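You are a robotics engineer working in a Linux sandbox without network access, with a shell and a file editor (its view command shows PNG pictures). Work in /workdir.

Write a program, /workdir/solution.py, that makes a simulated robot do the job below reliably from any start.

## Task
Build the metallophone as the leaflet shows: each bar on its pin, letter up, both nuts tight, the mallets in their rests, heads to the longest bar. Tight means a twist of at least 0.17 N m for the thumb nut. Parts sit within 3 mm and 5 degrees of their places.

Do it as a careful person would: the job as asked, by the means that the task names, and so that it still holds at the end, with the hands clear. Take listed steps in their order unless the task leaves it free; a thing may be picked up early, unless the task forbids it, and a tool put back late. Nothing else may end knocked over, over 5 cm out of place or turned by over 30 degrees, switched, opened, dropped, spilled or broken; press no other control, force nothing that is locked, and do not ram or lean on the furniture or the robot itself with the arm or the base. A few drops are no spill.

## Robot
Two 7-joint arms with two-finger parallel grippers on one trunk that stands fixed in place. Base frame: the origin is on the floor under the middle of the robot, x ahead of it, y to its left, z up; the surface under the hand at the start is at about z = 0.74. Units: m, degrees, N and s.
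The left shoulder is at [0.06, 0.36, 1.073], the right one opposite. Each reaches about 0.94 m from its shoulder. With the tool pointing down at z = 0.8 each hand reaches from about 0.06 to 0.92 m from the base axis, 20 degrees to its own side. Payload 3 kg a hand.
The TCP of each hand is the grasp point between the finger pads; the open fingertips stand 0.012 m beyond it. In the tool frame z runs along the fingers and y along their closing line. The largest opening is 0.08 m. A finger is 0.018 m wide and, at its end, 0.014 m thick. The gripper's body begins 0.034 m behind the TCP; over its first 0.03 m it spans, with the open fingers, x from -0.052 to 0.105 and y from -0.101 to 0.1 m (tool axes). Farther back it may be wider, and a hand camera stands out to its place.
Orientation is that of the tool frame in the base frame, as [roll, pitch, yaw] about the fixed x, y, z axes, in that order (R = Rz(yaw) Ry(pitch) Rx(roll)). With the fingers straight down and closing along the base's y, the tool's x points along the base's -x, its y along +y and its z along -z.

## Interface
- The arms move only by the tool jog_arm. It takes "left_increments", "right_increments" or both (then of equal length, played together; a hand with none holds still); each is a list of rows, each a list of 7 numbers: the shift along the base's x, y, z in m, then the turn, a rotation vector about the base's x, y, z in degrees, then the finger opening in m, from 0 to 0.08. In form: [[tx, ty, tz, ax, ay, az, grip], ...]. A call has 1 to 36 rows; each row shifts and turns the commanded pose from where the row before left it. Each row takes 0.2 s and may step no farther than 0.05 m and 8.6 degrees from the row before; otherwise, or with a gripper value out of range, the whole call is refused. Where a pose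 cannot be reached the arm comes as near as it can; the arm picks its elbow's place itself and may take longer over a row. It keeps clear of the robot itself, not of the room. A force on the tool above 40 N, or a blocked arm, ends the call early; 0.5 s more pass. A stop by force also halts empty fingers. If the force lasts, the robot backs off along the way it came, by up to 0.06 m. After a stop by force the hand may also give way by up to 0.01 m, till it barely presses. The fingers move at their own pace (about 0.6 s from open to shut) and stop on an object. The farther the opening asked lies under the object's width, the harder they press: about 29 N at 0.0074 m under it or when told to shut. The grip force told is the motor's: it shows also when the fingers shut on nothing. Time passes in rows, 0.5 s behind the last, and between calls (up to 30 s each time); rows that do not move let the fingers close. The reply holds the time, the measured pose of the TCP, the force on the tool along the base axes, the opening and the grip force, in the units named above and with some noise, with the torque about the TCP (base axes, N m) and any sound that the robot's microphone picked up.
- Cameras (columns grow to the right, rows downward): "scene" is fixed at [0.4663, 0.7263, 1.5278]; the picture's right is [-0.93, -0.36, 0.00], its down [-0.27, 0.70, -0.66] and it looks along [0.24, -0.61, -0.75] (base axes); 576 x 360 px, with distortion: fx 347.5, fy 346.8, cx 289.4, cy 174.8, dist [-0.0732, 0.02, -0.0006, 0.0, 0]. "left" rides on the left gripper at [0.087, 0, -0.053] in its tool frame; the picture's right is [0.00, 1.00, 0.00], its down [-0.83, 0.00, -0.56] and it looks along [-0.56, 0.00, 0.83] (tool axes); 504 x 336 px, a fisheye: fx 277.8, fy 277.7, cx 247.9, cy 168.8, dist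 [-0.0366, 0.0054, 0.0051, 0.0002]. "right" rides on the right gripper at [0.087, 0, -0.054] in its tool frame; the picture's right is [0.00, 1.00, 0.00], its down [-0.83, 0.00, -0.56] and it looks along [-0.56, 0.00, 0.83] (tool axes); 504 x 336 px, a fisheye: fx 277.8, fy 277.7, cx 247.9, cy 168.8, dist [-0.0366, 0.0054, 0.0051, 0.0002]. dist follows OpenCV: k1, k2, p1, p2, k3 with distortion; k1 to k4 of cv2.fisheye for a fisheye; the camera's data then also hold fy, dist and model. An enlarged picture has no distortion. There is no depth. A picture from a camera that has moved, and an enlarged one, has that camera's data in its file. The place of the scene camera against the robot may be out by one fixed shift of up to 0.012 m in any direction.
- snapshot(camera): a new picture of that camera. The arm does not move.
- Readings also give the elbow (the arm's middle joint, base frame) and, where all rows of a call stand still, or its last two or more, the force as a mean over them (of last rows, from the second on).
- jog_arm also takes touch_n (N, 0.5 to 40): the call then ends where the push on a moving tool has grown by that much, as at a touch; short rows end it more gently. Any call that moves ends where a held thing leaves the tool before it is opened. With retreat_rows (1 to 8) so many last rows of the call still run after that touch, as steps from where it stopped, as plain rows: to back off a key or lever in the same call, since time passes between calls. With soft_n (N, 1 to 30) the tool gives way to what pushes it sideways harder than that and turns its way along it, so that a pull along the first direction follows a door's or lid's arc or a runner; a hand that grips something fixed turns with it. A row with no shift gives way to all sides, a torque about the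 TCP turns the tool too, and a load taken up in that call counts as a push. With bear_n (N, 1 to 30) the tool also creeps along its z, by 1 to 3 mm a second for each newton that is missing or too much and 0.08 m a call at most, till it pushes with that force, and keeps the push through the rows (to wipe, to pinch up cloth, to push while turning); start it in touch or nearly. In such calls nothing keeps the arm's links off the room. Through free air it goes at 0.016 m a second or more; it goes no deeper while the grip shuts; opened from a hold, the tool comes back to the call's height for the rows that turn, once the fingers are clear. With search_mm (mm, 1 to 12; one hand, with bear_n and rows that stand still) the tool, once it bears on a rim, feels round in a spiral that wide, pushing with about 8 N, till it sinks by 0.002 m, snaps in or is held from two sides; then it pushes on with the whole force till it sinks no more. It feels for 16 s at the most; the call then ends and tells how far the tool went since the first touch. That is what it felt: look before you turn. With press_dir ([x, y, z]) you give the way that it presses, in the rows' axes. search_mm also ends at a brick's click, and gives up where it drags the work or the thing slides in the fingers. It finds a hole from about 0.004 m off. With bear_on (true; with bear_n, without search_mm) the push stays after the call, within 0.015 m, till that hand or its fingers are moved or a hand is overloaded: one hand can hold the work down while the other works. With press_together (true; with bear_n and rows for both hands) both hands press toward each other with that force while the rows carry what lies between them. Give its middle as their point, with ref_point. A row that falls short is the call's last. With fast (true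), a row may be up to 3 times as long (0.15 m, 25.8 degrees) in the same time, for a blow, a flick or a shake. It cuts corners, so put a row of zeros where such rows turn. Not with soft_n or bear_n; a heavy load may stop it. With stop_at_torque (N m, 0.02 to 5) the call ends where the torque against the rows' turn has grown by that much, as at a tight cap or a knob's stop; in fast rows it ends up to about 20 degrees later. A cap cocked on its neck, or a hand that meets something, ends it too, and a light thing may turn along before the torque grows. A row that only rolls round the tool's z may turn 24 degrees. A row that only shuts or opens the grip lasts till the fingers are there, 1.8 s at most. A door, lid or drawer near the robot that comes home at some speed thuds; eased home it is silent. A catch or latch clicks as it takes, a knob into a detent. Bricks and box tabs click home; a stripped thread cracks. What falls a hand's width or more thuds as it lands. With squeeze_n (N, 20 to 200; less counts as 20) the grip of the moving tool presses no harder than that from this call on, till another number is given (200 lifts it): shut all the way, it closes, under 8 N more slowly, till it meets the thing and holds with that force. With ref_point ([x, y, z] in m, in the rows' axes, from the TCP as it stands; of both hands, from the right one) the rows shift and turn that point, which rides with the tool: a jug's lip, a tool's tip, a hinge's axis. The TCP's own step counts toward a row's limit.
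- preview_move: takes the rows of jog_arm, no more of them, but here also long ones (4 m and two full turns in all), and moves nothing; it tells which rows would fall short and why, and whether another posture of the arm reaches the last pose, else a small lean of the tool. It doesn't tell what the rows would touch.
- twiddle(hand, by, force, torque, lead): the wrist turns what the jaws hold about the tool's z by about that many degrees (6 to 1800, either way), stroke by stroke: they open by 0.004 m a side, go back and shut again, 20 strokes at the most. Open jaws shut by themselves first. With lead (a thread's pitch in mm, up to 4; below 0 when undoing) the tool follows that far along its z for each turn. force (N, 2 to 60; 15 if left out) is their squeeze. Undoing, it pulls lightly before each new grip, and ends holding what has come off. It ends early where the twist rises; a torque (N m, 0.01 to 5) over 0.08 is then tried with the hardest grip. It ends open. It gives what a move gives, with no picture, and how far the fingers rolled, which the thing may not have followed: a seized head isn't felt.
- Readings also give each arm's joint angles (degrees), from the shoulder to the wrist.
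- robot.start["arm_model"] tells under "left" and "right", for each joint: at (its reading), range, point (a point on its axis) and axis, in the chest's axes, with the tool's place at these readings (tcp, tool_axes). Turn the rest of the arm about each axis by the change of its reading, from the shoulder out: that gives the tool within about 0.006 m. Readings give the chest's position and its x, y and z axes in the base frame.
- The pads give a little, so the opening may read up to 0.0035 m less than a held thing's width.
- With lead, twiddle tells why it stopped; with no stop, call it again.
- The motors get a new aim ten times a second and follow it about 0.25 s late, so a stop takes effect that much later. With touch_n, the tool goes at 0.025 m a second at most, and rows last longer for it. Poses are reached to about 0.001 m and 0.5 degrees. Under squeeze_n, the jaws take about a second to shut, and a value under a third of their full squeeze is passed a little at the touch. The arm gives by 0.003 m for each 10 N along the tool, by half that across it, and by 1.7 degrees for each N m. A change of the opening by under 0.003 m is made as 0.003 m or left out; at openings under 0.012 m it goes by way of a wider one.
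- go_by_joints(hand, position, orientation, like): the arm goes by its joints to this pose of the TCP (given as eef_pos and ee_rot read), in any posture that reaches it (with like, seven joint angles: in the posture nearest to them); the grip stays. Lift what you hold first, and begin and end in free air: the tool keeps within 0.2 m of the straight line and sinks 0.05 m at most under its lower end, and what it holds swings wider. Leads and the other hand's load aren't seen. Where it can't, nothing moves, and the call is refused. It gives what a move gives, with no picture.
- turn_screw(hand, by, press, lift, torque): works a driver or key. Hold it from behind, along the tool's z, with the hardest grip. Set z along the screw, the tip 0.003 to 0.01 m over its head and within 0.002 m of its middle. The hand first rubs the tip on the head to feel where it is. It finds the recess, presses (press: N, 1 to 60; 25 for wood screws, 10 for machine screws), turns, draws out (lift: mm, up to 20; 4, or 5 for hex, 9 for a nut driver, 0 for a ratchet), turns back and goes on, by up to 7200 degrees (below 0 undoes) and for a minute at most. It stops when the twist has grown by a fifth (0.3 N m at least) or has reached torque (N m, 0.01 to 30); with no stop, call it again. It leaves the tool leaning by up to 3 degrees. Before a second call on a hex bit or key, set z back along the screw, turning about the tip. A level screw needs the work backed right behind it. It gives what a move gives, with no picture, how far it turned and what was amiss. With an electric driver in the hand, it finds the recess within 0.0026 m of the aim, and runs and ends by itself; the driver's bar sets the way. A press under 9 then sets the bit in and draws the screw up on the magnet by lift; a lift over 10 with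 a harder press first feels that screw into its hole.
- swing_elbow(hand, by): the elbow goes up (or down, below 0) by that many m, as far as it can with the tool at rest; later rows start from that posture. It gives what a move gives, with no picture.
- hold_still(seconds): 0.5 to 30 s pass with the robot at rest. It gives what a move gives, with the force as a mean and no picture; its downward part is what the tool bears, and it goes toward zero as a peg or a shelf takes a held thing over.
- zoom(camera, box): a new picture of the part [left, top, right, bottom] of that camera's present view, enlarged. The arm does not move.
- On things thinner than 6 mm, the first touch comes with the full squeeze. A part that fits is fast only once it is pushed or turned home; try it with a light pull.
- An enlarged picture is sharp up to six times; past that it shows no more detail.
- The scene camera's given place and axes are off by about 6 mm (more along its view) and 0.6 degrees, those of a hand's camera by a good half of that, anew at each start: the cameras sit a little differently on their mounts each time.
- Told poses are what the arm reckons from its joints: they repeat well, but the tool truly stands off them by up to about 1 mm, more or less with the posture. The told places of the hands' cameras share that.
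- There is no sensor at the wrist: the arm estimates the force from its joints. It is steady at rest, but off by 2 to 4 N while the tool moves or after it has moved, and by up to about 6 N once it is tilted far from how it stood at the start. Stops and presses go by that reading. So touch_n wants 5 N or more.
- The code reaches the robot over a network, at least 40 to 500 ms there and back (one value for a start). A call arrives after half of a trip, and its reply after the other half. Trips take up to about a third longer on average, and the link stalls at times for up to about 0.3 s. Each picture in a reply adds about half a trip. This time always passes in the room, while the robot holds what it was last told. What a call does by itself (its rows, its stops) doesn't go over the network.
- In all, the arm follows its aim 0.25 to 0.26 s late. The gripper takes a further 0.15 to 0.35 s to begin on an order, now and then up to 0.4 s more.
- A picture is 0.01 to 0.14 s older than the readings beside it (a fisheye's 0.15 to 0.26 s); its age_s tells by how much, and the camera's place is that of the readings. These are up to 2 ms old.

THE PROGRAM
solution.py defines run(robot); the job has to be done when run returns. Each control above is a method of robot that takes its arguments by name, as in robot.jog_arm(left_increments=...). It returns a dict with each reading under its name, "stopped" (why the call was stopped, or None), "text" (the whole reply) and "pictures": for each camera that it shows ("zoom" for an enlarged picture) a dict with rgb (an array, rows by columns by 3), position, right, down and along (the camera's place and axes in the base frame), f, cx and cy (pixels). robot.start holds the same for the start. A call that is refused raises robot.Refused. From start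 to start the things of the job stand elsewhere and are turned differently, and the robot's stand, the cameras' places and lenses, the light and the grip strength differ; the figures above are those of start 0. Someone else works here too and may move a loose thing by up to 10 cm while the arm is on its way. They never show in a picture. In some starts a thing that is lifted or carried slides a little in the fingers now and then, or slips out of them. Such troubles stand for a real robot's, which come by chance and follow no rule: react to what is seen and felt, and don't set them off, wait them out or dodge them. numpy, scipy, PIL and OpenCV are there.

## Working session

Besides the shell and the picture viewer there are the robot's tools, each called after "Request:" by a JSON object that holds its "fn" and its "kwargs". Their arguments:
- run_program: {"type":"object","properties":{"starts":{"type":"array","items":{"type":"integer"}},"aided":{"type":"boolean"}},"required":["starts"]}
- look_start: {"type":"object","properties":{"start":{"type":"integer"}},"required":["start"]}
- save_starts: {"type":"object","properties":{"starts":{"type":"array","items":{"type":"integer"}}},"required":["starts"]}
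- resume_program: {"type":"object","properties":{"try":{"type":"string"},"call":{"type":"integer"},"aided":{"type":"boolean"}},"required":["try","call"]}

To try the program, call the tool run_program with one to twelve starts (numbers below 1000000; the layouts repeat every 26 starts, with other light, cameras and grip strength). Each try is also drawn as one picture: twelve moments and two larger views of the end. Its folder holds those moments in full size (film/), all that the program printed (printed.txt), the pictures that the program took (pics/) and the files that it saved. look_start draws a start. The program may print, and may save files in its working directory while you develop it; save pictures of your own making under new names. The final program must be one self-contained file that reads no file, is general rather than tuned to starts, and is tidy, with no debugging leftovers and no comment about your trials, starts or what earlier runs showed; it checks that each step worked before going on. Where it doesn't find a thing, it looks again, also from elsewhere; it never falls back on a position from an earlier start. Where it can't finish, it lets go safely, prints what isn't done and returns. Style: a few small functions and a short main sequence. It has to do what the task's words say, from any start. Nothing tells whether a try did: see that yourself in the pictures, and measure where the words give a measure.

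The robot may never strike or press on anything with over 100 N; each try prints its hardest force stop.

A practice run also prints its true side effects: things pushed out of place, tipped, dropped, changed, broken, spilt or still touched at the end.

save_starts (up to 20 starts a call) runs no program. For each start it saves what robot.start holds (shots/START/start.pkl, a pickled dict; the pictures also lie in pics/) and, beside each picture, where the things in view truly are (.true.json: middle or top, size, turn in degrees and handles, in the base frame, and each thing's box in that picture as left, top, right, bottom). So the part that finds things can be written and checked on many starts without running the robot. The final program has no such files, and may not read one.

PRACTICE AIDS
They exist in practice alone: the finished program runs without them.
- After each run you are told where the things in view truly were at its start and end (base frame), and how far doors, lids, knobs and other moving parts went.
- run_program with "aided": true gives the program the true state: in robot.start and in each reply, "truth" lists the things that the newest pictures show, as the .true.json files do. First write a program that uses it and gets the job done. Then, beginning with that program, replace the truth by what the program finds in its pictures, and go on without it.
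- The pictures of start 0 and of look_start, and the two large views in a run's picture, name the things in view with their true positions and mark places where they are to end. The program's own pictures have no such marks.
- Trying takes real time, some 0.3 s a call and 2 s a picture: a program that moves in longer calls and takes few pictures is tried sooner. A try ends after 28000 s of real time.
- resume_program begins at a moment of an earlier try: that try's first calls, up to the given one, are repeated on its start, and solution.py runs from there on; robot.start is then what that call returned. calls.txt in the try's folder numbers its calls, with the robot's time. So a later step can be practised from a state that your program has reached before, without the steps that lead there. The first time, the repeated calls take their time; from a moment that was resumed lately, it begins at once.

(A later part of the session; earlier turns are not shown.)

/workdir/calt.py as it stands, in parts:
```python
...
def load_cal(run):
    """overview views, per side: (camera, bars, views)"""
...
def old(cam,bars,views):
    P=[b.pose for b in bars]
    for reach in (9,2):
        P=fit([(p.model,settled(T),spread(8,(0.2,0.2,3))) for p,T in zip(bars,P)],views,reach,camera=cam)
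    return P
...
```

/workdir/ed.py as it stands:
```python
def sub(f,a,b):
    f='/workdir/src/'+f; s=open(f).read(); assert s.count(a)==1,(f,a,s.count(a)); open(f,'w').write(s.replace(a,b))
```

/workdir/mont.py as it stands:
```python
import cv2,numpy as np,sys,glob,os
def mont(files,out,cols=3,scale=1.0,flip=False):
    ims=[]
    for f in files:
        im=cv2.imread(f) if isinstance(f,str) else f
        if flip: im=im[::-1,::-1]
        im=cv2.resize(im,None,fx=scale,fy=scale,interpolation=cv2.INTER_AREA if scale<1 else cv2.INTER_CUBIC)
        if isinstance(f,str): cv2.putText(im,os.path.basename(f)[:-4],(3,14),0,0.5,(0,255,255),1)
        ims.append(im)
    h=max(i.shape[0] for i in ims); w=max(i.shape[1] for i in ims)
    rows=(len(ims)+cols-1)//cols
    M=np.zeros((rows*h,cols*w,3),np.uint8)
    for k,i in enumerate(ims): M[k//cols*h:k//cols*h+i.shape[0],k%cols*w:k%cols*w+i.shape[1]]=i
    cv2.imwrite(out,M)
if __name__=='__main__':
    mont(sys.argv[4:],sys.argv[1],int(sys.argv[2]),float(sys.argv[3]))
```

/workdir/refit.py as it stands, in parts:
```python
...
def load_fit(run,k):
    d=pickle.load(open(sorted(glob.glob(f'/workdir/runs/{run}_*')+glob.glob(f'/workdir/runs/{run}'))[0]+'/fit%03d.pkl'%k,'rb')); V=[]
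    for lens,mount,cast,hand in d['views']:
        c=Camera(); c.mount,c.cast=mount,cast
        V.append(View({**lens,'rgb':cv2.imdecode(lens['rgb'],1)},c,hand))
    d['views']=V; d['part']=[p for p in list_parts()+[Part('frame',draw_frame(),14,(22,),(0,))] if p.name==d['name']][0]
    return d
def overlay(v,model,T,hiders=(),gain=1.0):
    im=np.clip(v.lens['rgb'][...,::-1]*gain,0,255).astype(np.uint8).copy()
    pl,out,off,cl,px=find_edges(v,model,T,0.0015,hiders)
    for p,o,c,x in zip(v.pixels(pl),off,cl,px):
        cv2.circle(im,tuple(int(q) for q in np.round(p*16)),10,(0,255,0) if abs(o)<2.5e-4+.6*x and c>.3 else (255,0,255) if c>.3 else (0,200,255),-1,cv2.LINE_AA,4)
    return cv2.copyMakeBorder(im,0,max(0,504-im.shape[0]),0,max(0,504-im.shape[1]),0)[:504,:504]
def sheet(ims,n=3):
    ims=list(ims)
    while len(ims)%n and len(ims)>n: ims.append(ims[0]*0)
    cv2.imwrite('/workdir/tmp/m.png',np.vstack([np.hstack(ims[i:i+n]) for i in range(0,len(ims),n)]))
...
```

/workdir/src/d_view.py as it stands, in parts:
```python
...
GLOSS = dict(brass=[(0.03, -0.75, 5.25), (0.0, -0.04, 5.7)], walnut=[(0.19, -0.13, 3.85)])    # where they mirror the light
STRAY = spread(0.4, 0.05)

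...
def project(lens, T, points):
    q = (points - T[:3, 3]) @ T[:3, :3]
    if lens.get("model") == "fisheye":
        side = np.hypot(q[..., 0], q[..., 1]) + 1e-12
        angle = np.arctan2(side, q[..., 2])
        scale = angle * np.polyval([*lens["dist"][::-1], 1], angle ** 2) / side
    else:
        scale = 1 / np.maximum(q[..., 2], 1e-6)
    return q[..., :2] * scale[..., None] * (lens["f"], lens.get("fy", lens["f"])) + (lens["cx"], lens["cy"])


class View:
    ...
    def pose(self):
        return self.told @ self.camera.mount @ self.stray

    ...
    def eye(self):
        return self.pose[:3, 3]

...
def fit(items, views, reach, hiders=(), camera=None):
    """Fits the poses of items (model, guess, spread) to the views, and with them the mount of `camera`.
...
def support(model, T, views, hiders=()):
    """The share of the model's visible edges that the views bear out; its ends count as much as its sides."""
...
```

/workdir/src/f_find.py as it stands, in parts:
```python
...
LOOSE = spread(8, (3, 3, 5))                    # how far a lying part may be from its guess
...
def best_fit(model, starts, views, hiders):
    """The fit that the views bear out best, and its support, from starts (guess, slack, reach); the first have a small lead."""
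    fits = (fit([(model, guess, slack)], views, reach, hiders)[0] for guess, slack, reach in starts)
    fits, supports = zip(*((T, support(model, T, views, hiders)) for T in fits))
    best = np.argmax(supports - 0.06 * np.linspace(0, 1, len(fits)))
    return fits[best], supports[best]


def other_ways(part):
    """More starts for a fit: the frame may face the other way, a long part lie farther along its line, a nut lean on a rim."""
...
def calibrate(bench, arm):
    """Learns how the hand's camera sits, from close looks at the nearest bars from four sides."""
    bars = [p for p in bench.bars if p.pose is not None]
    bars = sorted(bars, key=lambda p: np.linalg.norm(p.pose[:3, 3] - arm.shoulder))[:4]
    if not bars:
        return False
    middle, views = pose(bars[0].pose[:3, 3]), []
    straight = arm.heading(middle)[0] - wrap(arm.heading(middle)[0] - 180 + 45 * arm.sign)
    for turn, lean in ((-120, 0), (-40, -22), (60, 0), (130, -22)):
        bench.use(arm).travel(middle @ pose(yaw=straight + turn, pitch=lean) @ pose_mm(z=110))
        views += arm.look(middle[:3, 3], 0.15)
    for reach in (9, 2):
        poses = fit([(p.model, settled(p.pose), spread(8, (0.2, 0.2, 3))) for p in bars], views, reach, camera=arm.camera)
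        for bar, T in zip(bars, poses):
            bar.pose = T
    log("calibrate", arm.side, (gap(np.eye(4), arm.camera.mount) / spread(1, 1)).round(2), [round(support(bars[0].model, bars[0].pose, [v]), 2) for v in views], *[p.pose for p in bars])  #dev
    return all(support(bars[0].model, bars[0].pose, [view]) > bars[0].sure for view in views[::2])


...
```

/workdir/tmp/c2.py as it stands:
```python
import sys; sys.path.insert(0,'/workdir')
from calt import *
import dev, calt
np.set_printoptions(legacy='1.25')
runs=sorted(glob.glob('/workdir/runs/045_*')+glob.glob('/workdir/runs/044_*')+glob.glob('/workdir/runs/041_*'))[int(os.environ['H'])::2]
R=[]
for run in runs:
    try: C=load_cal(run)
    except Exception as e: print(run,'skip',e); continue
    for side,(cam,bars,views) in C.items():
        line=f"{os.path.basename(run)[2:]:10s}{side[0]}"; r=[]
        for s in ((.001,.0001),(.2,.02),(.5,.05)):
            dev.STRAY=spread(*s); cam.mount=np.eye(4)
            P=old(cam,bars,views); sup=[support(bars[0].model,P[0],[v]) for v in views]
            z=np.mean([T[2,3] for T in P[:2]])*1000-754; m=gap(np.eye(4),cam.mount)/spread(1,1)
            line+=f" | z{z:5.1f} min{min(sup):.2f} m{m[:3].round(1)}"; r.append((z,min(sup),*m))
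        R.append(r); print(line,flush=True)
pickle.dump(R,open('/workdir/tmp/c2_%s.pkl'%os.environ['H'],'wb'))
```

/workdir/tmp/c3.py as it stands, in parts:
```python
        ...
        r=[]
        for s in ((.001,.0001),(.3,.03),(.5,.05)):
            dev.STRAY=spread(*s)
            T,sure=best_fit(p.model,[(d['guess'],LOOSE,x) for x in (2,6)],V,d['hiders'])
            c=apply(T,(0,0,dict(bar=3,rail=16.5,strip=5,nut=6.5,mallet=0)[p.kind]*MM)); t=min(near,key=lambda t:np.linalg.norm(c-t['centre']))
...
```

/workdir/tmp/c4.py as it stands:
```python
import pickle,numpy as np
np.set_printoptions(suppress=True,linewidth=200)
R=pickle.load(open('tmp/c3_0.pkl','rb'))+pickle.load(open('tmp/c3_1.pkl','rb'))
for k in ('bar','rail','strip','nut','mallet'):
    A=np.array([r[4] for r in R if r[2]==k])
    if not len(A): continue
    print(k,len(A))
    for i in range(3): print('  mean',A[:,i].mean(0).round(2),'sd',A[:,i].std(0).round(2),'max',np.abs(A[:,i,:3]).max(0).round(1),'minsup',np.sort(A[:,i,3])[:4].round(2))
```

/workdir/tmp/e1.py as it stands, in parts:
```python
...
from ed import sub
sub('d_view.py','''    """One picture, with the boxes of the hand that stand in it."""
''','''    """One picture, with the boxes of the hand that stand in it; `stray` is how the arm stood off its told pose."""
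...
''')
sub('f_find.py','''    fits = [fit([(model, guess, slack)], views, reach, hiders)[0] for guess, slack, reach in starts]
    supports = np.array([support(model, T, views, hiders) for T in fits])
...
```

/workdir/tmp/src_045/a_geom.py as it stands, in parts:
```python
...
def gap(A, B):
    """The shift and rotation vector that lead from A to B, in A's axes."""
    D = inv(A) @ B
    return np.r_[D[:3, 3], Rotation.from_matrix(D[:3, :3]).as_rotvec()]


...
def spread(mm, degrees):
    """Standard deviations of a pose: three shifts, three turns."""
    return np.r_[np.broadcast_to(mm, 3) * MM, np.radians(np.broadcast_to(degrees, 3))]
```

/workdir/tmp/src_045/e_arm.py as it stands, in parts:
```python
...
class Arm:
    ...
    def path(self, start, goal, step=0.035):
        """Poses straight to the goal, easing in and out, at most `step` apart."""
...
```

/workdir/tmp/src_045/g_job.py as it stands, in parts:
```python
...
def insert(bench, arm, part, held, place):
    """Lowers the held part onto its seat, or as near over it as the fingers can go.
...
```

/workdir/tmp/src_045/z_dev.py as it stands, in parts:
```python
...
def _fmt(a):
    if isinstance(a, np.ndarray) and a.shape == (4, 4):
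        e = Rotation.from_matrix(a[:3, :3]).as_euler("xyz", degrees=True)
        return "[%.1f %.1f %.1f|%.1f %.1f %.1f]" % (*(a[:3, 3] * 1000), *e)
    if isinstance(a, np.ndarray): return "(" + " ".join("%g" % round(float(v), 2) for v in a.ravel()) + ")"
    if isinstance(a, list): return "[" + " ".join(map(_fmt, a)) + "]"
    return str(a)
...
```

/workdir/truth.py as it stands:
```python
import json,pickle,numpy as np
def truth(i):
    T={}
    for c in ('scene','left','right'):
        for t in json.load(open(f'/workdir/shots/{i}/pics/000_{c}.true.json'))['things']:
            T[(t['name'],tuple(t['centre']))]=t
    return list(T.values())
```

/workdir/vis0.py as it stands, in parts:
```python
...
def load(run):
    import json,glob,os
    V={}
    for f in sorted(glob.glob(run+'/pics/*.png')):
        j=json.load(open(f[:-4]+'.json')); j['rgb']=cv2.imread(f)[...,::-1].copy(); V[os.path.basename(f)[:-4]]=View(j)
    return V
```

```bash
cd /workdir && cat > tmp/c5.py <<'EOF'
import sys; sys.path.insert(0,'/workdir')
from calt import *
import dev
np.set_printoptions(legacy='1.25',suppress=True,linewidth=200)
runs=sorted(glob.glob('/workdir/runs/045_*'))
for side in ('left','right'):
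  for s in ((.5,.05),(.5,.003)):
    S=[];M=[]
    for run in runs:
        try: cam,bars,views=load_cal(run)[side]
        except Exception as e: continue
        dev.STRAY=spread(*s); P=old(cam,bars,views)
        S.append([gap(np.eye(4),v.stray)/spread(1,1) for v in views]); M.append(gap(np.eye(4),cam.mount)/spread(1,1))
    print(side,s,np.mean(M,0).round(2)); print(np.c_[np.mean(S,0),np.std(S,0)].round(2))
EOF
OMP_NUM_THREADS=1 timeout 570 python3 - < tmp/c5.py
```

```text
left (0.5, 0.05) [ 0.71  0.31 -0.48  0.03  0.15 -0.3 ]
[[ 0.18  0.14  0.04 -0.01  0.01 -0.    0.1   0.08  0.08  0.    0.    0.  ]
 [-0.16 -0.15 -0.02  0.   -0.01 -0.    0.11  0.07  0.19  0.    0.    0.  ]
 [ 0.1   0.21  0.1  -0.01 -0.    0.04  0.09  0.06  0.15  0.    0.01  0.01]
 [-0.15 -0.2  -0.06  0.01 -0.   -0.    0.1   0.07  0.11  0.    0.    0.  ]
 [ 0.14  0.21  0.06 -0.01  0.01 -0.02  0.11  0.09  0.08  0.    0.    0.  ]
 [-0.06 -0.2  -0.07  0.01 -0.01  0.    0.09  0.06  0.09  0.    0.    0.  ]
 [ 0.    0.    0.   -0.    0.   -0.    0.    0.    0.    0.    0.    0.  ]
 [-0.   -0.   -0.    0.   -0.    0.    0.    0.    0.    0.    0.    0.  ]]
left (0.5, 0.003) [ 0.61  0.34 -0.48  0.04  0.18 -0.28]
[[ 0.21  0.15  0.04 -0.    0.   -0.    0.11  0.08  0.08  0.    0.    0.  ]
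 [-0.17 -0.17 -0.02  0.   -0.   -0.    0.12  0.07  0.21  0.    0.    0.  ]
 [ 0.09  0.24  0.13 -0.   -0.    0.    0.1   0.06  0.15  0.    0.    0.  ]
 [-0.16 -0.22 -0.06  0.   -0.   -0.    0.1   0.08  0.12  0.    0.    0.  ]
 [ 0.2   0.24  0.07 -0.    0.   -0.    0.13  0.1   0.08  0.    0.    0.  ]
 [-0.08 -0.22 -0.08  0.   -0.    0.    0.1   0.06  0.1   0.    0.    0.  ]
 [ 0.    0.    0.   -0.    0.   -0.    0.    0.    0.    0.    0.    0.  ]
 [-0.   -0.   -0.    0.   -0.   -0.    0.    0.    0.    0.    0.    0.  ]]
right (0.5, 0.05) [ 1.69  0.73 -0.58  0.04 -0.06 -0.11]
[[-0.    0.06  0.08 -0.   -0.01  0.    0.19  0.16  0.06  0.    0.01  0.  ]
 [-0.26 -0.22 -0.05  0.01 -0.01 -0.    0.24  0.15  0.13  0.    0.01  0.  ]
 [ 0.22  0.25 -0.07 -0.01  0.01 -0.01  0.12  0.09  0.06  0.    0.    0.  ]
 [-0.16 -0.06 -0.02  0.   -0.   -0.    0.12  0.09  0.07  0.    0.    0.  ]
 [ 0.09  0.24  0.02 -0.01  0.01  0.    0.24  0.18  0.1   0.01  0.01  0.01]
 [-0.1  -0.07 -0.06  0.   -0.    0.    0.25  0.17  0.06  0.01  0.01  0.  ]
 [ 0.    0.    0.   -0.    0.    0.    0.    0.    0.    0.    0.    0.  ]
 [-0.   -0.   -0.    0.   -0.   -0.    0.    0.    0.    0.    0.    0.  ]]
right (0.5, 0.003) [ 1.7   0.69 -0.57  0.03 -0.07 -0.1 ]
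[[-0.01  0.06  0.09 -0.   -0.    0.    0.19  0.17  0.06  0.    0.    0.  ]
 [-0.28 -0.24 -0.05  0.   -0.   -0.    0.24  0.16  0.13  0.    0.    0.  ]
 [ 0.24  0.28 -0.08 -0.    0.   -0.    0.13  0.1   0.06  0.    0.    0.  ]
 [-0.18 -0.07 -0.02  0.   -0.   -0.    0.13  0.09  0.08  0.    0.    0.  ]
 [ 0.11  0.26  0.02 -0.    0.    0.    0.26  0.19  0.11  0.    0.    0.  ]
 [-0.11 -0.08 -0.06  0.   -0.    0.    0.27  0.19  0.06  0.    0.    0.  ]
 [ 0.    0.    0.   -0.    0.    0.    0.    0.    0.    0.    0.    0.  ]
 [-0.   -0.   -0.    0.   -0.   -0.    0.    0.    0.    0.    0.    0.  ]]
```

```bash
cd /workdir && cat runs/045_start50/pics/050_zoom.json | head -c 700; echo; cat runs/045_start50/pics/049_right.json | head -c 700; echo; python3 - <<'EOF'
import sys; sys.path.insert(0,'/workdir')
from ed import sub
sub('d_view.py','''+ (lens["cx"], lens["cy"])''','''+ (lens["cx"], lens["cy"]) - 0.5''')
EOF
cat > tmp/c5.py <<'EOF'
import sys; sys.path.insert(0,'/workdir')
from calt import *
import dev
np.set_printoptions(legacy='1.25',suppress=True,linewidth=200)
runs=sorted(glob.glob('/workdir/runs/045_*'))
for side in ('left','right'):
  for s in ((.5,.05),):
    S=[];M=[];Q=[]
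    for run in runs:
        try: cam,bars,views=load_cal(run)[side]
        except Exception as e: continue
        dev.STRAY=spread(*s); P=old(cam,bars,views)
        S.append([gap(np.eye(4),v.stray)/spread(1,1) for v in views]); M.append(gap(np.eye(4),cam.mount)/spread(1,1)); Q.append([P[0][2,3]*1000]+[support(bars[0].model,P[0],[v]) for v in views])
    print(side,s,np.mean(M,0).round(2),np.mean(Q,0).round(2)); print(np.c_[np.mean(S,0),np.std(S,0)].round(2))
EOF
OMP_NUM_THREADS=1 timeout 570 python3 - < tmp/c5.py
```

```text
{"position": [0.6353, -0.2057, 0.9177], "right": [0.9656, 0.2599, -0.0021], "down": [0.2157, -0.7969, 0.5643], "along": [0.145, -0.5454, -0.8255], "f": 514.9, "cx": 254.1, "cy": 332.5, "age_s": 0.226}
{"position": [0.6353, -0.2057, 0.9176], "right": [0.9656, 0.2599, -0.0023], "down": [0.2158, -0.7968, 0.5643], "along": [0.1449, -0.5454, -0.8256], "f": 277.8, "cx": 247.9, "cy": 168.8, "fy": 277.7, "dist": [-0.0366, 0.0054, 0.0051, 0.0002], "model": "fisheye", "age_s": 0.232}
left (0.5, 0.05) [ 0.81  0.33 -0.5   0.11  0.04 -0.25] [753.48   0.91   0.9    0.93   0.98   0.91   0.82   0.93   0.99]
[[ 0.11  0.05  0.04 -0.    0.   -0.    0.1   0.08  0.08  0.    0.    0.  ]
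 [-0.09 -0.1   0.    0.   -0.   -0.    0.11  0.06  0.15  0.    0.    0.  ]
 [ 0.03  0.11  0.12 -0.   -0.    0.02  0.09  0.05  0.15  0.    0.    0.01]
 [-0.07 -0.12 -0.04  0.   -0.   -0.    0.1   0.07  0.08  0.    0.    0.  ]
 [ 0.04  0.15  0.04 -0.01  0.01 -0.02  0.11  0.09  0.11  0.    0.    0.  ]
 [-0.03 -0.13 -0.01  0.   -0.   -0.    0.09  0.07  0.1   0.    0.    0.  ]
 [ 0.    0.    0.   -0.    0.    0.    0.    0.    0.    0.    0.    0.  ]
 [-0.   -0.   -0.    0.   -0.    0.    0.    0.    0.    0.    0.    0.  ]]
right (0.5, 0.05) [ 1.61  0.75 -0.63  0.11 -0.1  -0.18] [753.52   0.88   0.97   0.98   1.     0.86   0.98   0.97   0.94]
[[-0.06 -0.03  0.07  0.   -0.01  0.    0.18  0.16  0.06  0.    0.01  0.  ]
 [-0.19 -0.16 -0.05  0.   -0.01 -0.    0.24  0.15  0.13  0.    0.01  0.  ]
 [ 0.14  0.16 -0.07 -0.01  0.01 -0.    0.12  0.09  0.06  0.    0.    0.  ]
 [-0.1   0.   -0.06 -0.   -0.   -0.    0.12  0.09  0.07  0.    0.    0.  ]
 [-0.01  0.18  0.01 -0.    0.    0.    0.23  0.18  0.1   0.01  0.01  0.01]
 [-0.06  0.02 -0.07 -0.   -0.    0.01  0.25  0.17  0.06  0.01  0.01  0.  ]
 [-0.    0.   -0.   -0.   -0.   -0.    0.    0.    0.    0.    0.    0.  ]
 [ 0.   -0.    0.    0.    0.    0.    0.    0.    0.    0.    0.    0.  ]]
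```

```bash
cd /workdir && python3 - <<'EOF'
import sys; sys.path.insert(0,'/workdir')
from ed import sub
sub('d_view.py','''    q = (points - T[:3, 3]) @ T[:3, :3]
    if lens.get("model") == "fisheye":''','''    q, centre = (points - T[:3, 3]) @ T[:3, :3], np.array([lens["cx"], lens["cy"]])
    if lens.get("model") == "fisheye":
        centre = centre - 0.5   # it is counted from the picture's corner, not from the middle of the first pixel''')
sub('d_view.py','''+ (lens["cx"], lens["cy"]) - 0.5''','''+ centre''')
EOF
sed -i 's/for s in ((.5,.05),):/for s in ((.001,.0001),(.5,.05)):/; s/print(np.c_\[np.mean(S,0),np.std(S,0)\].round(2))/print(np.std(M,0).round(2)); s[0]>.1 and print(np.c_[np.mean(S,0),np.std(S,0)].round(2))/' tmp/c5.py; OMP_NUM_THREADS=1 timeout 570 python3 - < tmp/c5.py
```

```text
left (0.001, 0.0001) [ 0.95  0.41 -0.57  0.1   0.02 -0.18] [753.58   0.9    0.89   0.94   0.97   0.91   0.83   0.93   0.99]
[1.64 1.74 3.49 0.25 0.21 0.29]
left (0.5, 0.05) [ 0.91  0.42 -0.58  0.11  0.03 -0.19] [753.54   0.91   0.9    0.93   0.98   0.91   0.82   0.94   0.99]
[1.71 1.75 3.48 0.26 0.2  0.13]
[[ 0.04 -0.03  0.06  0.    0.   -0.    0.1   0.08  0.08  0.    0.    0.  ]
 [-0.01 -0.05 -0.01 -0.    0.   -0.01  0.11  0.06  0.15  0.    0.    0.  ]
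 [-0.04  0.02  0.14  0.   -0.01  0.01  0.09  0.05  0.15  0.    0.    0.01]
 [-0.   -0.05 -0.05  0.    0.    0.    0.1   0.07  0.08  0.    0.    0.  ]
 [-0.05  0.09  0.05 -0.01  0.01 -0.02  0.12  0.1   0.14  0.    0.    0.01]
 [ 0.01 -0.05 -0.01  0.   -0.   -0.    0.09  0.08  0.12  0.    0.    0.  ]
 [-0.   -0.   -0.    0.   -0.    0.    0.    0.    0.    0.    0.    0.  ]
 [ 0.    0.    0.    0.    0.    0.    0.    0.    0.    0.    0.    0.  ]]
right (0.001, 0.0001) [ 1.71  0.45 -0.62 -0.01 -0.08 -0.33] [753.47   0.85   0.92   0.95   0.98   0.81   0.93   0.95   0.94]
[1.69 3.16 3.49 0.28 0.13 0.37]
right (0.5, 0.05) [ 1.72  0.85 -0.7   0.11 -0.1  -0.18] [753.59   0.88   0.97   0.98   1.     0.86   0.98   0.96   0.96]
[1.73 2.84 3.37 0.16 0.11 0.26]
[[-0.11 -0.11  0.07  0.01 -0.01  0.    0.17  0.16  0.06  0.    0.    0.  ]
 [-0.14 -0.11 -0.07  0.   -0.   -0.    0.25  0.14  0.13  0.    0.01  0.  ]
 [ 0.06  0.09 -0.06 -0.    0.   -0.01  0.12  0.09  0.06  0.    0.    0.  ]
 [-0.02  0.06 -0.07 -0.    0.   -0.    0.12  0.09  0.07  0.    0.    0.  ]
 [-0.1   0.13  0.01 -0.   -0.    0.    0.22  0.18  0.11  0.01  0.01  0.01]
 [-0.01  0.12 -0.09 -0.   -0.    0.01  0.24  0.17  0.06  0.01  0.01  0.  ]
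 [-0.    0.   -0.    0.   -0.   -0.    0.    0.    0.    0.    0.    0.  ]
 [ 0.   -0.    0.    0.    0.    0.    0.    0.    0.    0.    0.    0.  ]]
```

```bash
cd /workdir && sed -i 's/^STRAY = spread(0.4, 0.05)/STRAY = spread(0.5, 0.05)/' src/d_view.py && c(){ sed -E 's/ t[0-9]+ +/ /; s/ d \([^)]*\)//' | cut -c1-170; }; awk '/===== keeper/{c++} c>=1' runs/045_start46/log.txt | head -24 | c; echo; awk '/===== thumb/{c++} c>=1' runs/045_start49/log.txt | head -36 | c; echo;  awk '/===== thumb/{c++} c>=1' runs/045_start53/log.txt | grep -B4 -A7 MISHAP | c
```

```text
432 ===== keeper strip
432 CHECKPOINT 432
432 choose keeper strip 100 right [0.0 0.0 12.5|0.0 0.0 180.0] [600.4 83.8 772.5|-0.0 0.0 90.0] [-15.8 16.6 -2.0 104.1 0.7 59.2 -18.4]
443 fit#150 keeper strip 0.59 [765.0 -274.9 753.2|0.2 -0.3 1.7] err (2 -0.9 -0.8) tilt 0
443 MISHAP keeper strip it isn't where it was
448 round 0.92 [764.2 -275.9 751.9|-7.2 -0.0 1.2] err (1.2 -1.3 -2.2) tilt 0
448 round 0.75 [746.4 -276.4 752.0|-7.9 -0.1 1.1] err (-16.6 -1.7 -2.1) tilt 0
448 recognise keeper strip 0.92 [764.2 -275.9 751.9|-7.2 -0.0 1.2] err (1.2 -1.3 -2.2) tilt 0
448 choose keeper strip 102 right [0.0 0.0 12.5|0.0 0.0 0.0] [600.4 83.8 772.5|0.0 -0.0 -90.0] [4.2 29.7 8.7 90.5 -5.1 60.2 14.2]
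458 fit#151 keeper strip 0.54 [762.8 -275.3 756.1|-6.5 0.2 1.8] err (-0.2 -0.8 2.1) tilt 0
458 MISHAP keeper strip it isn't where it was
463 round 1.13 [763.0 -274.4 755.3|-4.5 -1.1 1.1] err (-0.1 0 1.3) tilt 0
463 round 0.65 [791.3 -274.3 757.4|-4.8 0.2 1.5] err (28.3 0.1 3.3) tilt 0
463 recognise keeper strip 1.13 [763.0 -274.4 755.3|-4.5 -1.1 1.1] err (-0.1 0 1.3) tilt 0
463 choose keeper strip 52 right [-30.0 0.0 7.2|0.0 12.0 180.0] [752.4 83.7 807.5|-0.0 0.0 90.0] [-7.7 55.5 26.7 50.4 -22.0 78.3 -107.3]
473 fit#152 keeper strip 0.6 [763.5 -274.3 753.0|-1.1 -0.7 1.4] err (0.4 -0.2 -1) tilt 0
476 fit#153 keeper strip 0.61 [763.1 -274.4 753.3|-0.5 -0.7 1.4] err (0 -0.3 -0.7) tilt 0
479 gripped 0.0174 [-27.7 0.0 -13.7|-0.5 11.3 -179.8] (-0.2 -0.1 0.4 0 0 -0.2) (1.5 0.2 1.5)
484 fit#154 keeper strip 0.89 [752.4 83.0 877.1|-0.1 -0.3 90.0] err (0.4 -0 1.1) tilt 0
484 held [-28.2 0.6 -11.3|0.1 11.8 -179.9]
484 fit#155 frame 0.6 [680.1 83.7 739.5|0.0 -0.0 -90.1] err (0.1 0.7 -0) tilt 0
484 align 0.75 (-0.51 -0.29 70.65 -0.1 -0.33 0.09)
487 fit#156 keeper strip 0.98 [752.3 83.1 834.4|-0.0 0.0 89.9] err (0.3 0.1 1.4) tilt 0
487 held [-28.1 0.6 -11.6|0.1 11.7 -179.9]

445 ===== thumb nut
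445 CHECKPOINT 445
445 choose thumb nut 1 left [0.0 0.0 15.2|0.0 0.0 90.0] [753.5 202.6 817.3|0.0 -0.0 -0.6] [-10.7 16.7 -7.5 104.1 2.7 59.3 -19.1]
450 fit#136 thumb nut 0.86 [608.4 430.4 745.0|-0.2 0.1 0.0] err (0.4 -0.5 0.5) tilt 0
453 fit#137 thumb nut 0.9 [608.3 430.8 745.5|0.3 -0.1 0.0] err (0.3 -0.2 1) tilt 0
456 gripped 0.0242 [0.3 -0.1 -14.7|0.5 -0.1 -90.0] (-0.2 0.1 -0.5 0 0.2 -0) (-0.9 0.2 0.3)
462 comes_free (4.13 26.82)
463 STOP jog_arm stopped in row 5 (left hand): the held thing left the tool; the commanded pose is now the measured one
463 TEXT jog_arm heard: thud
463 MISHAP thumb nut the hand didn't get there
468 round 1.09 [644.4 430.4 739.5|0.0 -0.7 -0.0] err (0.3 -0.6 -5) tilt 180
468 recognise thumb nut 1.09 [644.4 430.4 739.5|0.0 -0.7 -0.0] err (0.3 -0.6 -5) tilt 180
471 fit#138 frame 0.65 [680.5 33.9 739.6|-0.0 -0.0 -90.0] err (0.5 0.9 0.1) tilt 0
471 fit#139 thumb nut 0.78 [644.9 430.6 741.4|-0.0 -0.3 -0.0] err (0.9 -0.4 -3.1) tilt 180
471 face thumb nut 0.79 0.89
471 choose thumb nut 26 left [0.0 0.0 15.2|0.0 0.0 150.0] [644.9 430.6 741.4|0.0 0.0 -0.0] [-12.1 23.4 5.3 119.0 -3.4 37.7 -94.6]
475 fit#140 thumb nut 0.81 [645.0 430.5 740.7|-0.0 -0.4 -0.0] err (0.9 -0.5 -3.8) tilt 180
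478 fit#141 thumb nut 0.81 [644.9 430.6 740.9|0.5 -0.6 -0.0] err (0.8 -0.5 -3.6) tilt 180
480 STOP jog_arm stopped in row 7 (left hand): the force on the tool changed by as much as was asked; the c
480 blocked (0.3 0.2 10.2 0 -0.1 0) (-0.5 -0.2 2.2)
480 MISHAP thumb nut the fingers met something
486 round 1.22 [644.6 430.7 739.6|1.0 1.9 0.0] err (-0.1 -0.4 -4.9) tilt 180
486 recognise thumb nut 1.22 [644.6 430.7 739.6|1.0 1.9 0.0] err (-0.1 -0.4 -4.9) tilt 180
489 fit#142 frame 0.62 [679.2 31.9 739.4|-0.0 0.0 -90.4] err (-0.8 -1.1 -0.1) tilt 0
489 fit#143 thumb nut 0.79 [645.2 430.8 740.4|0.2 1.3 0.0] err (0.3 -0.2 -4.1) tilt 180
489 face thumb nut 0.78 0.94
489 choose thumb nut 27 left [0.0 0.0 15.2|0.0 0.0 -150.0] [645.2 430.8 740.4|0.0 0.0 0.0] [-2.3 23.5 -4.7 118.7 3.2 38.1 -39.1]
493 fit#144 thumb nut 0.81 [645.2 431.1 740.7|0.2 0.3 0.0] err (0.2 0.1 -3.8) tilt 180
496 fit#145 thumb nut 0.83 [645.0 430.9 741.3|0.2 0.2 0.0] err (-0 -0.1 -3.2) tilt 180
498 STOP jog_arm stopped in row 8 (left hand): the force on the tool changed by as much as was asked; the c
498 blocked (-0.6 0.4 7.4 -0 -0 0.2) (-0.4 0.5 2.7)
498 MISHAP thumb nut the fingers met something
504 round 1.23 [644.8 430.1 738.8|-1.2 3.0 -0.0] err (0.2 -0.8 -5.7) tilt 180
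504 recognise thumb nut 1.23 [644.8 430.1 738.8|-1.2 3.0 -0.0] err (0.2 -0.8 -5.7) tilt 180
507 fit#146 frame 0.65 [678.5 32.4 740.0|-0.0 -0.0 -89.3] err (-1.5 -0.6 0.5) tilt 0
507 fit#147 thumb nut 0.79 [645.1 430.8 740.5|-0.5 1.4 -0.0] err (0.3 -0.1 -4) tilt 180

503 CHECKPOINT 503
503 choose thumb nut 1 right [0.0 0.0 15.2|0.0 0.0 -90.0] [751.0 -185.0 815.6|0.0 0.0 0.2] [-15.0 16.6 -2.9 104.0 1.2 59.4 -18.5]
508 fit#156 thumb nut 0.95 [598.7 -406.8 745.0|-0.1 -0.1 0.0] err (0.7 0.2 0.5) tilt 0
511 fit#157 thumb nut 0.5 [598.7 -406.8 745.1|-0.1 -0.1 0.0] err (-4.3 -29.8 0.6) tilt 0
511 MISHAP thumb nut it isn't where it was
517 round 1.24 [604.3 -378.5 744.6|-1.5 0.4 -0.0] err (1.4 -1.3 0.1) tilt 0
517 recognise thumb nut 1.24 [604.3 -378.5 744.6|-1.5 0.4 -0.0] err (1.4 -1.3 0.1) tilt 0
520 fit#158 frame 0.6 [680.6 -14.8 740.0|-0.0 -0.0 -90.1] err (2.6 -0.8 0.5) tilt 0
520 fit#159 thumb nut 0.88 [603.2 -377.5 745.3|-1.0 0.5 -0.0] err (0.2 -0.4 0.8) tilt 0
520 face thumb nut 0.88 0.72
520 choose thumb nut 1 right [0.0 0.0 15.2|0.0 0.0 -90.0] [752.5 -184.9 817.0|-0.0 0.0 -0.1] [-14.7 17.9 12.4 128.5 -6.5 34.1 -87.5]
524 fit#160 thumb nut 0.96 [603.5 -377.2 745.3|-0.5 0.2 -0.0] err (0.5 -0.1 0.8) tilt 0
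```

```bash
cd /workdir && cat > tmp/c6.py <<'EOF'
import sys; sys.path.insert(0,'/workdir')
from refit import *
from dev import _fmt
np.set_printoptions(legacy='1.25')
d=load_fit('045_start46',150); p=d['part']; V=d['views']; p.pose=d['guess']
print([round(support(p.model,d['T'],[v],d['hiders']),2) for v in V])
T,s=best_fit(p.model,[(d['guess'],LOOSE,r) for r in (6,20)]+other_ways(p),V,d['hiders'])
T=fit([(p.model,T,LOOSE)],V,1.4,d['hiders'])[0]
print(_fmt(T),s,[round(support(p.model,T,[v],d['hiders']),2) for v in V],support(p.model,T,V[-2:],d['hiders']))
sheet([overlay(v,p.model,T,d['hiders'],1.5) for v in V],3)
EOF
python3 - < tmp/c6.py
```

```text
[0.58, 0.88, 0.52, 0.77, 0.42, 0.13]
[765.5 -274.4 752.5|0.2 -0.4 1.6] 0.6700138018727094 [0.73, 0.83, 0.74, 0.81, 0.64, 0.15] 0.4082489332515857
```

View /workdir/tmp/m.png

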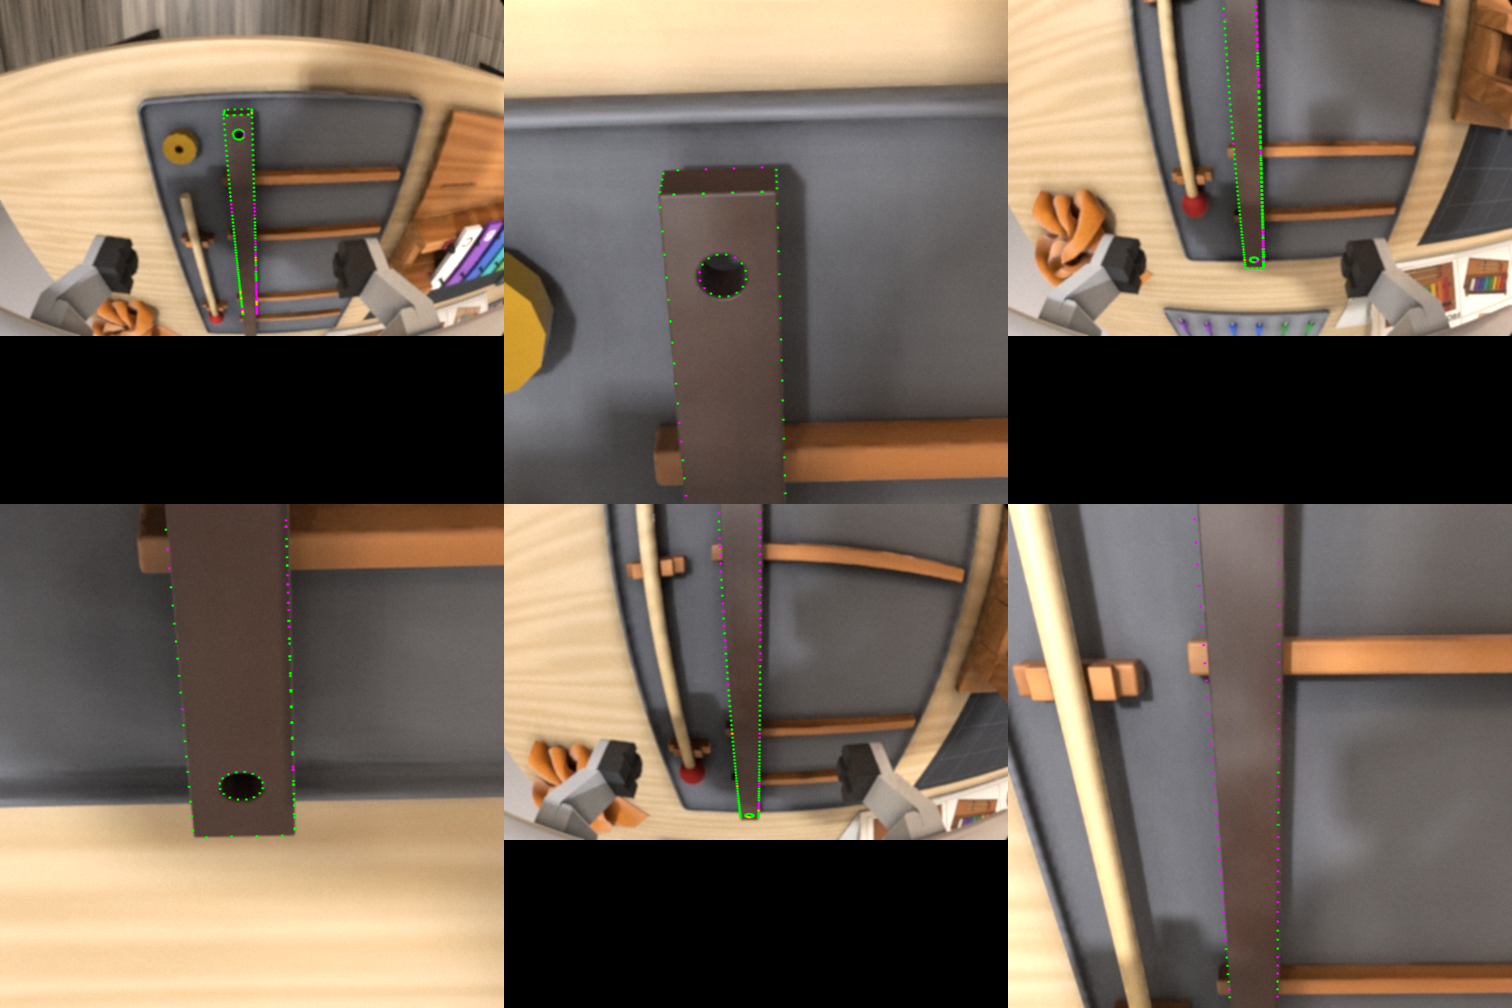

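```bash
cd /workdir && sed -i 's/for s in ((.001,.0001),(.3,.03),(.5,.05)):/for s in ((.5,.05),(1,.1),(2,.15)):/; s/for x in (2,6)\]/for x in ((2,6) if len(V)>6 or p.kind in ("bar","nut","rail") else (6,20))]/; s/r.append((\*((c-t\[.centre.\])\*1000),sure))/r.append((*((c-t["centre"])*1000),sure,support(p.model,T,V[-2:],d["hiders"])))/' tmp/c3.py && sed -i "s/'minsup',np.sort(A\[:,i,3\])\[:4\].round(2))/'minsup',np.sort(A[:,i,3])[:3].round(2),np.sort(A[:,i,4])[:4].round(2))/; s/if r\[2\]==k\]/if r[2]==k and r[0]!='045_start50' and abs(r[4][0,1])<10]/" tmp/c4.py; (H=0 OMP_NUM_THREADS=1 python3 - < tmp/c3.py > tmp/c3_0.txt 2>&1 &) ; H=1 OMP_NUM_THREADS=1 timeout 540 python3 - < tmp/c3.py; sleep 20; cat tmp/c3_0.txt; python3 - < tmp/c4.py
```

```text
214.96773838996887
208.03780388832092
bar 31
  mean [-0.27 -0.2  -0.29  0.9   0.92] sd [0.8  0.5  0.81 0.07 0.08] max [1.6 1.6 1.9] minsup [0.73 0.73 0.75] [0.73 0.74 0.78 0.79]
  mean [-0.28 -0.19 -0.3   0.9   0.92] sd [0.78 0.51 0.8  0.07 0.08] max [1.6 1.6 1.9] minsup [0.72 0.73 0.77] [0.68 0.73 0.77 0.82]
  mean [-0.29 -0.19 -0.3   0.9   0.92] sd [0.76 0.51 0.77 0.07 0.08] max [1.7 1.6 1.9] minsup [0.72 0.74 0.77] [0.7  0.73 0.77 0.82]
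rail 11
  mean [ 0.47 -0.28  0.38  0.95  0.96] sd [0.57 0.44 0.53 0.01 0.02] max [1.5 0.9 1.3] minsup [0.93 0.94 0.94] [0.93 0.94 0.94 0.95]
  mean [ 0.47 -0.27  0.36  0.95  0.95] sd [0.58 0.44 0.52 0.01 0.01] max [1.5 0.9 1.2] minsup [0.93 0.93 0.94] [0.94 0.94 0.94 0.95]
  mean [ 0.47 -0.26  0.35  0.95  0.95] sd [0.58 0.44 0.52 0.01 0.01] max [1.5 0.9 1.1] minsup [0.93 0.94 0.94] [0.94 0.94 0.94 0.95]
strip 56
  mean [ 0.4  -0.25 -0.94  0.87  0.85] sd [0.75 1.02 1.43 0.08 0.14] max [3.2 4.5 8.9] minsup [0.52 0.63 0.67] [0.38 0.43 0.47 0.48]
  mean [ 0.38 -0.17 -1.06  0.89  0.88] sd [0.65 1.04 1.   0.06 0.13] max [2.4 4.5 5.3] minsup [0.62 0.71 0.74] [0.44 0.44 0.47 0.66]
  mean [ 0.41 -0.16 -1.2   0.89  0.88] sd [0.77 0.99 0.86 0.06 0.13] max [2.5 4.2 2.9] minsup [0.62 0.7  0.72] [0.44 0.46 0.49 0.66]
nut 26
  mean [ 0.08 -0.31 -0.14  0.96  0.97] sd [0.68 0.7  1.32 0.04 0.04] max [1.4 2.2 3.5] minsup [0.82 0.83 0.87] [0.84 0.85 0.85 0.95]
  mean [ 0.08 -0.34 -0.17  0.96  0.97] sd [0.68 0.66 1.31 0.04 0.04] max [1.3 2.1 3.6] minsup [0.82 0.83 0.87] [0.84 0.86 0.86 0.95]
  mean [ 0.08 -0.38 -0.21  0.96  0.97] sd [0.69 0.63 1.31 0.04 0.04] max [1.3 1.9 3.7] minsup [0.82 0.84 0.86] [0.84 0.84 0.89 0.95]
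mallet 83
  mean [ 0.14 -0.04 -0.44  0.86  0.86] sd [0.73 0.64 0.83 0.06 0.1 ] max [1.6 1.3 2.3] minsup [0.66 0.71 0.73] [0.43 0.56 0.57 0.62]
  mean [ 0.13 -0.04 -0.55  0.87  0.89] sd [0.77 0.64 0.79 0.05 0.08] max [1.7 1.3 2.2] minsup [0.69 0.77 0.79] [0.57 0.75 0.75 0.76]
  mean [ 0.13 -0.04 -0.73  0.88  0.89] sd [0.77 0.64 0.7  0.04 0.07] max [1.7 1.3 2.2] minsup [0.72 0.79 0.8 ] [0.74 0.76 0.77 0.77]
```

```bash
cd /workdir && sed -i 's/for s in ((.001,.0001),(.2,.02),(.5,.05)):/for s in ((.5,.05),(1,.1),(1.5,.1)):/' tmp/c2.py; (H=0 OMP_NUM_THREADS=1 python3 - < tmp/c2.py > tmp/c2_0.txt 2>&1 &) ; H=1 OMP_NUM_THREADS=1 timeout 560 python3 - < tmp/c2.py > tmp/c2_1.txt 2>&1; sleep 20; grep -hE "start50 r|start54 r" tmp/c2_0.txt tmp/c2_1.txt | cut -c1-140; python3 -c "
import pickle,numpy as np
R=np.array(pickle.load(open('tmp/c2_0.pkl','rb'))+pickle.load(open('tmp/c2_1.pkl','rb'))); print(R.shape)
print('z mean',R[:,:,0].mean(0).round(2),'sd',R[:,:,0].std(0).round(2),'max',np.abs(R[:,:,0]).max(0).round(2)); print('minsup',R[:,:,1].mean(0).round(2),R[:,:,1].min(0).round(2))
print('mount mean',R[:,:,2:].mean(0).round(2)); print('mount sd',R[:,:,2:].std(0).round(2))"
```

```text
5_start50 r | z -1.4 min0.78 m[ 3.  -4.1  2.5] | z -1.2 min0.93 m[ 3.  -3.7  2.2] | z -1.0 min0.93 m[ 3.1 -3.6  2.1]
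5_start54 r | z -0.2 min0.86 m[ 0.3 -1.   2.7] | z -0.1 min0.85 m[ 0.4 -0.8  2.6] | z  0.1 min0.86 m[ 0.4 -0.8  2.5]
(70, 3, 8)
z mean [-0.48 -0.47 -0.53] sd [0.54 0.52 0.52] max [1.59 1.5  1.68]
minsup [0.81 0.82 0.82] [0.72 0.73 0.73]
mount mean [[ 1.02  0.7  -0.77  0.08 -0.02 -0.14]
 [ 1.06  0.73 -0.77  0.09 -0.03 -0.11]
 [ 1.08  0.7  -0.71  0.09 -0.04 -0.1 ]]
mount sd [[2.02 2.23 3.9  0.22 0.18 0.2 ]
 [2.02 2.22 3.81 0.21 0.17 0.18]
 [2.02 2.21 3.64 0.21 0.17 0.17]]
```

```bash
cd /workdir && python3 - <<'EOF'
import sys; sys.path.insert(0,'/workdir')
from ed import sub
sub('d_view.py','STRAY = spread(0.5, 0.05)','STRAY = spread(1, 0.1)   # how far the arm stands off its told pose')
sub('f_find.py','''    middle, views = pose(bars[0].pose[:3, 3]), []
''','''    middle, views, arm.camera.mount = pose(bars[0].pose[:3, 3]), [], np.eye(4)
''')
sub('f_find.py','''[view]) > bars[0].sure for view in views[::2])''','''[view]) > 0.6 for view in views[::2])''')
EOF
sh mk.sh; cat tmp/ex_stress.py >> solution.py
```

```text
(no output)
```

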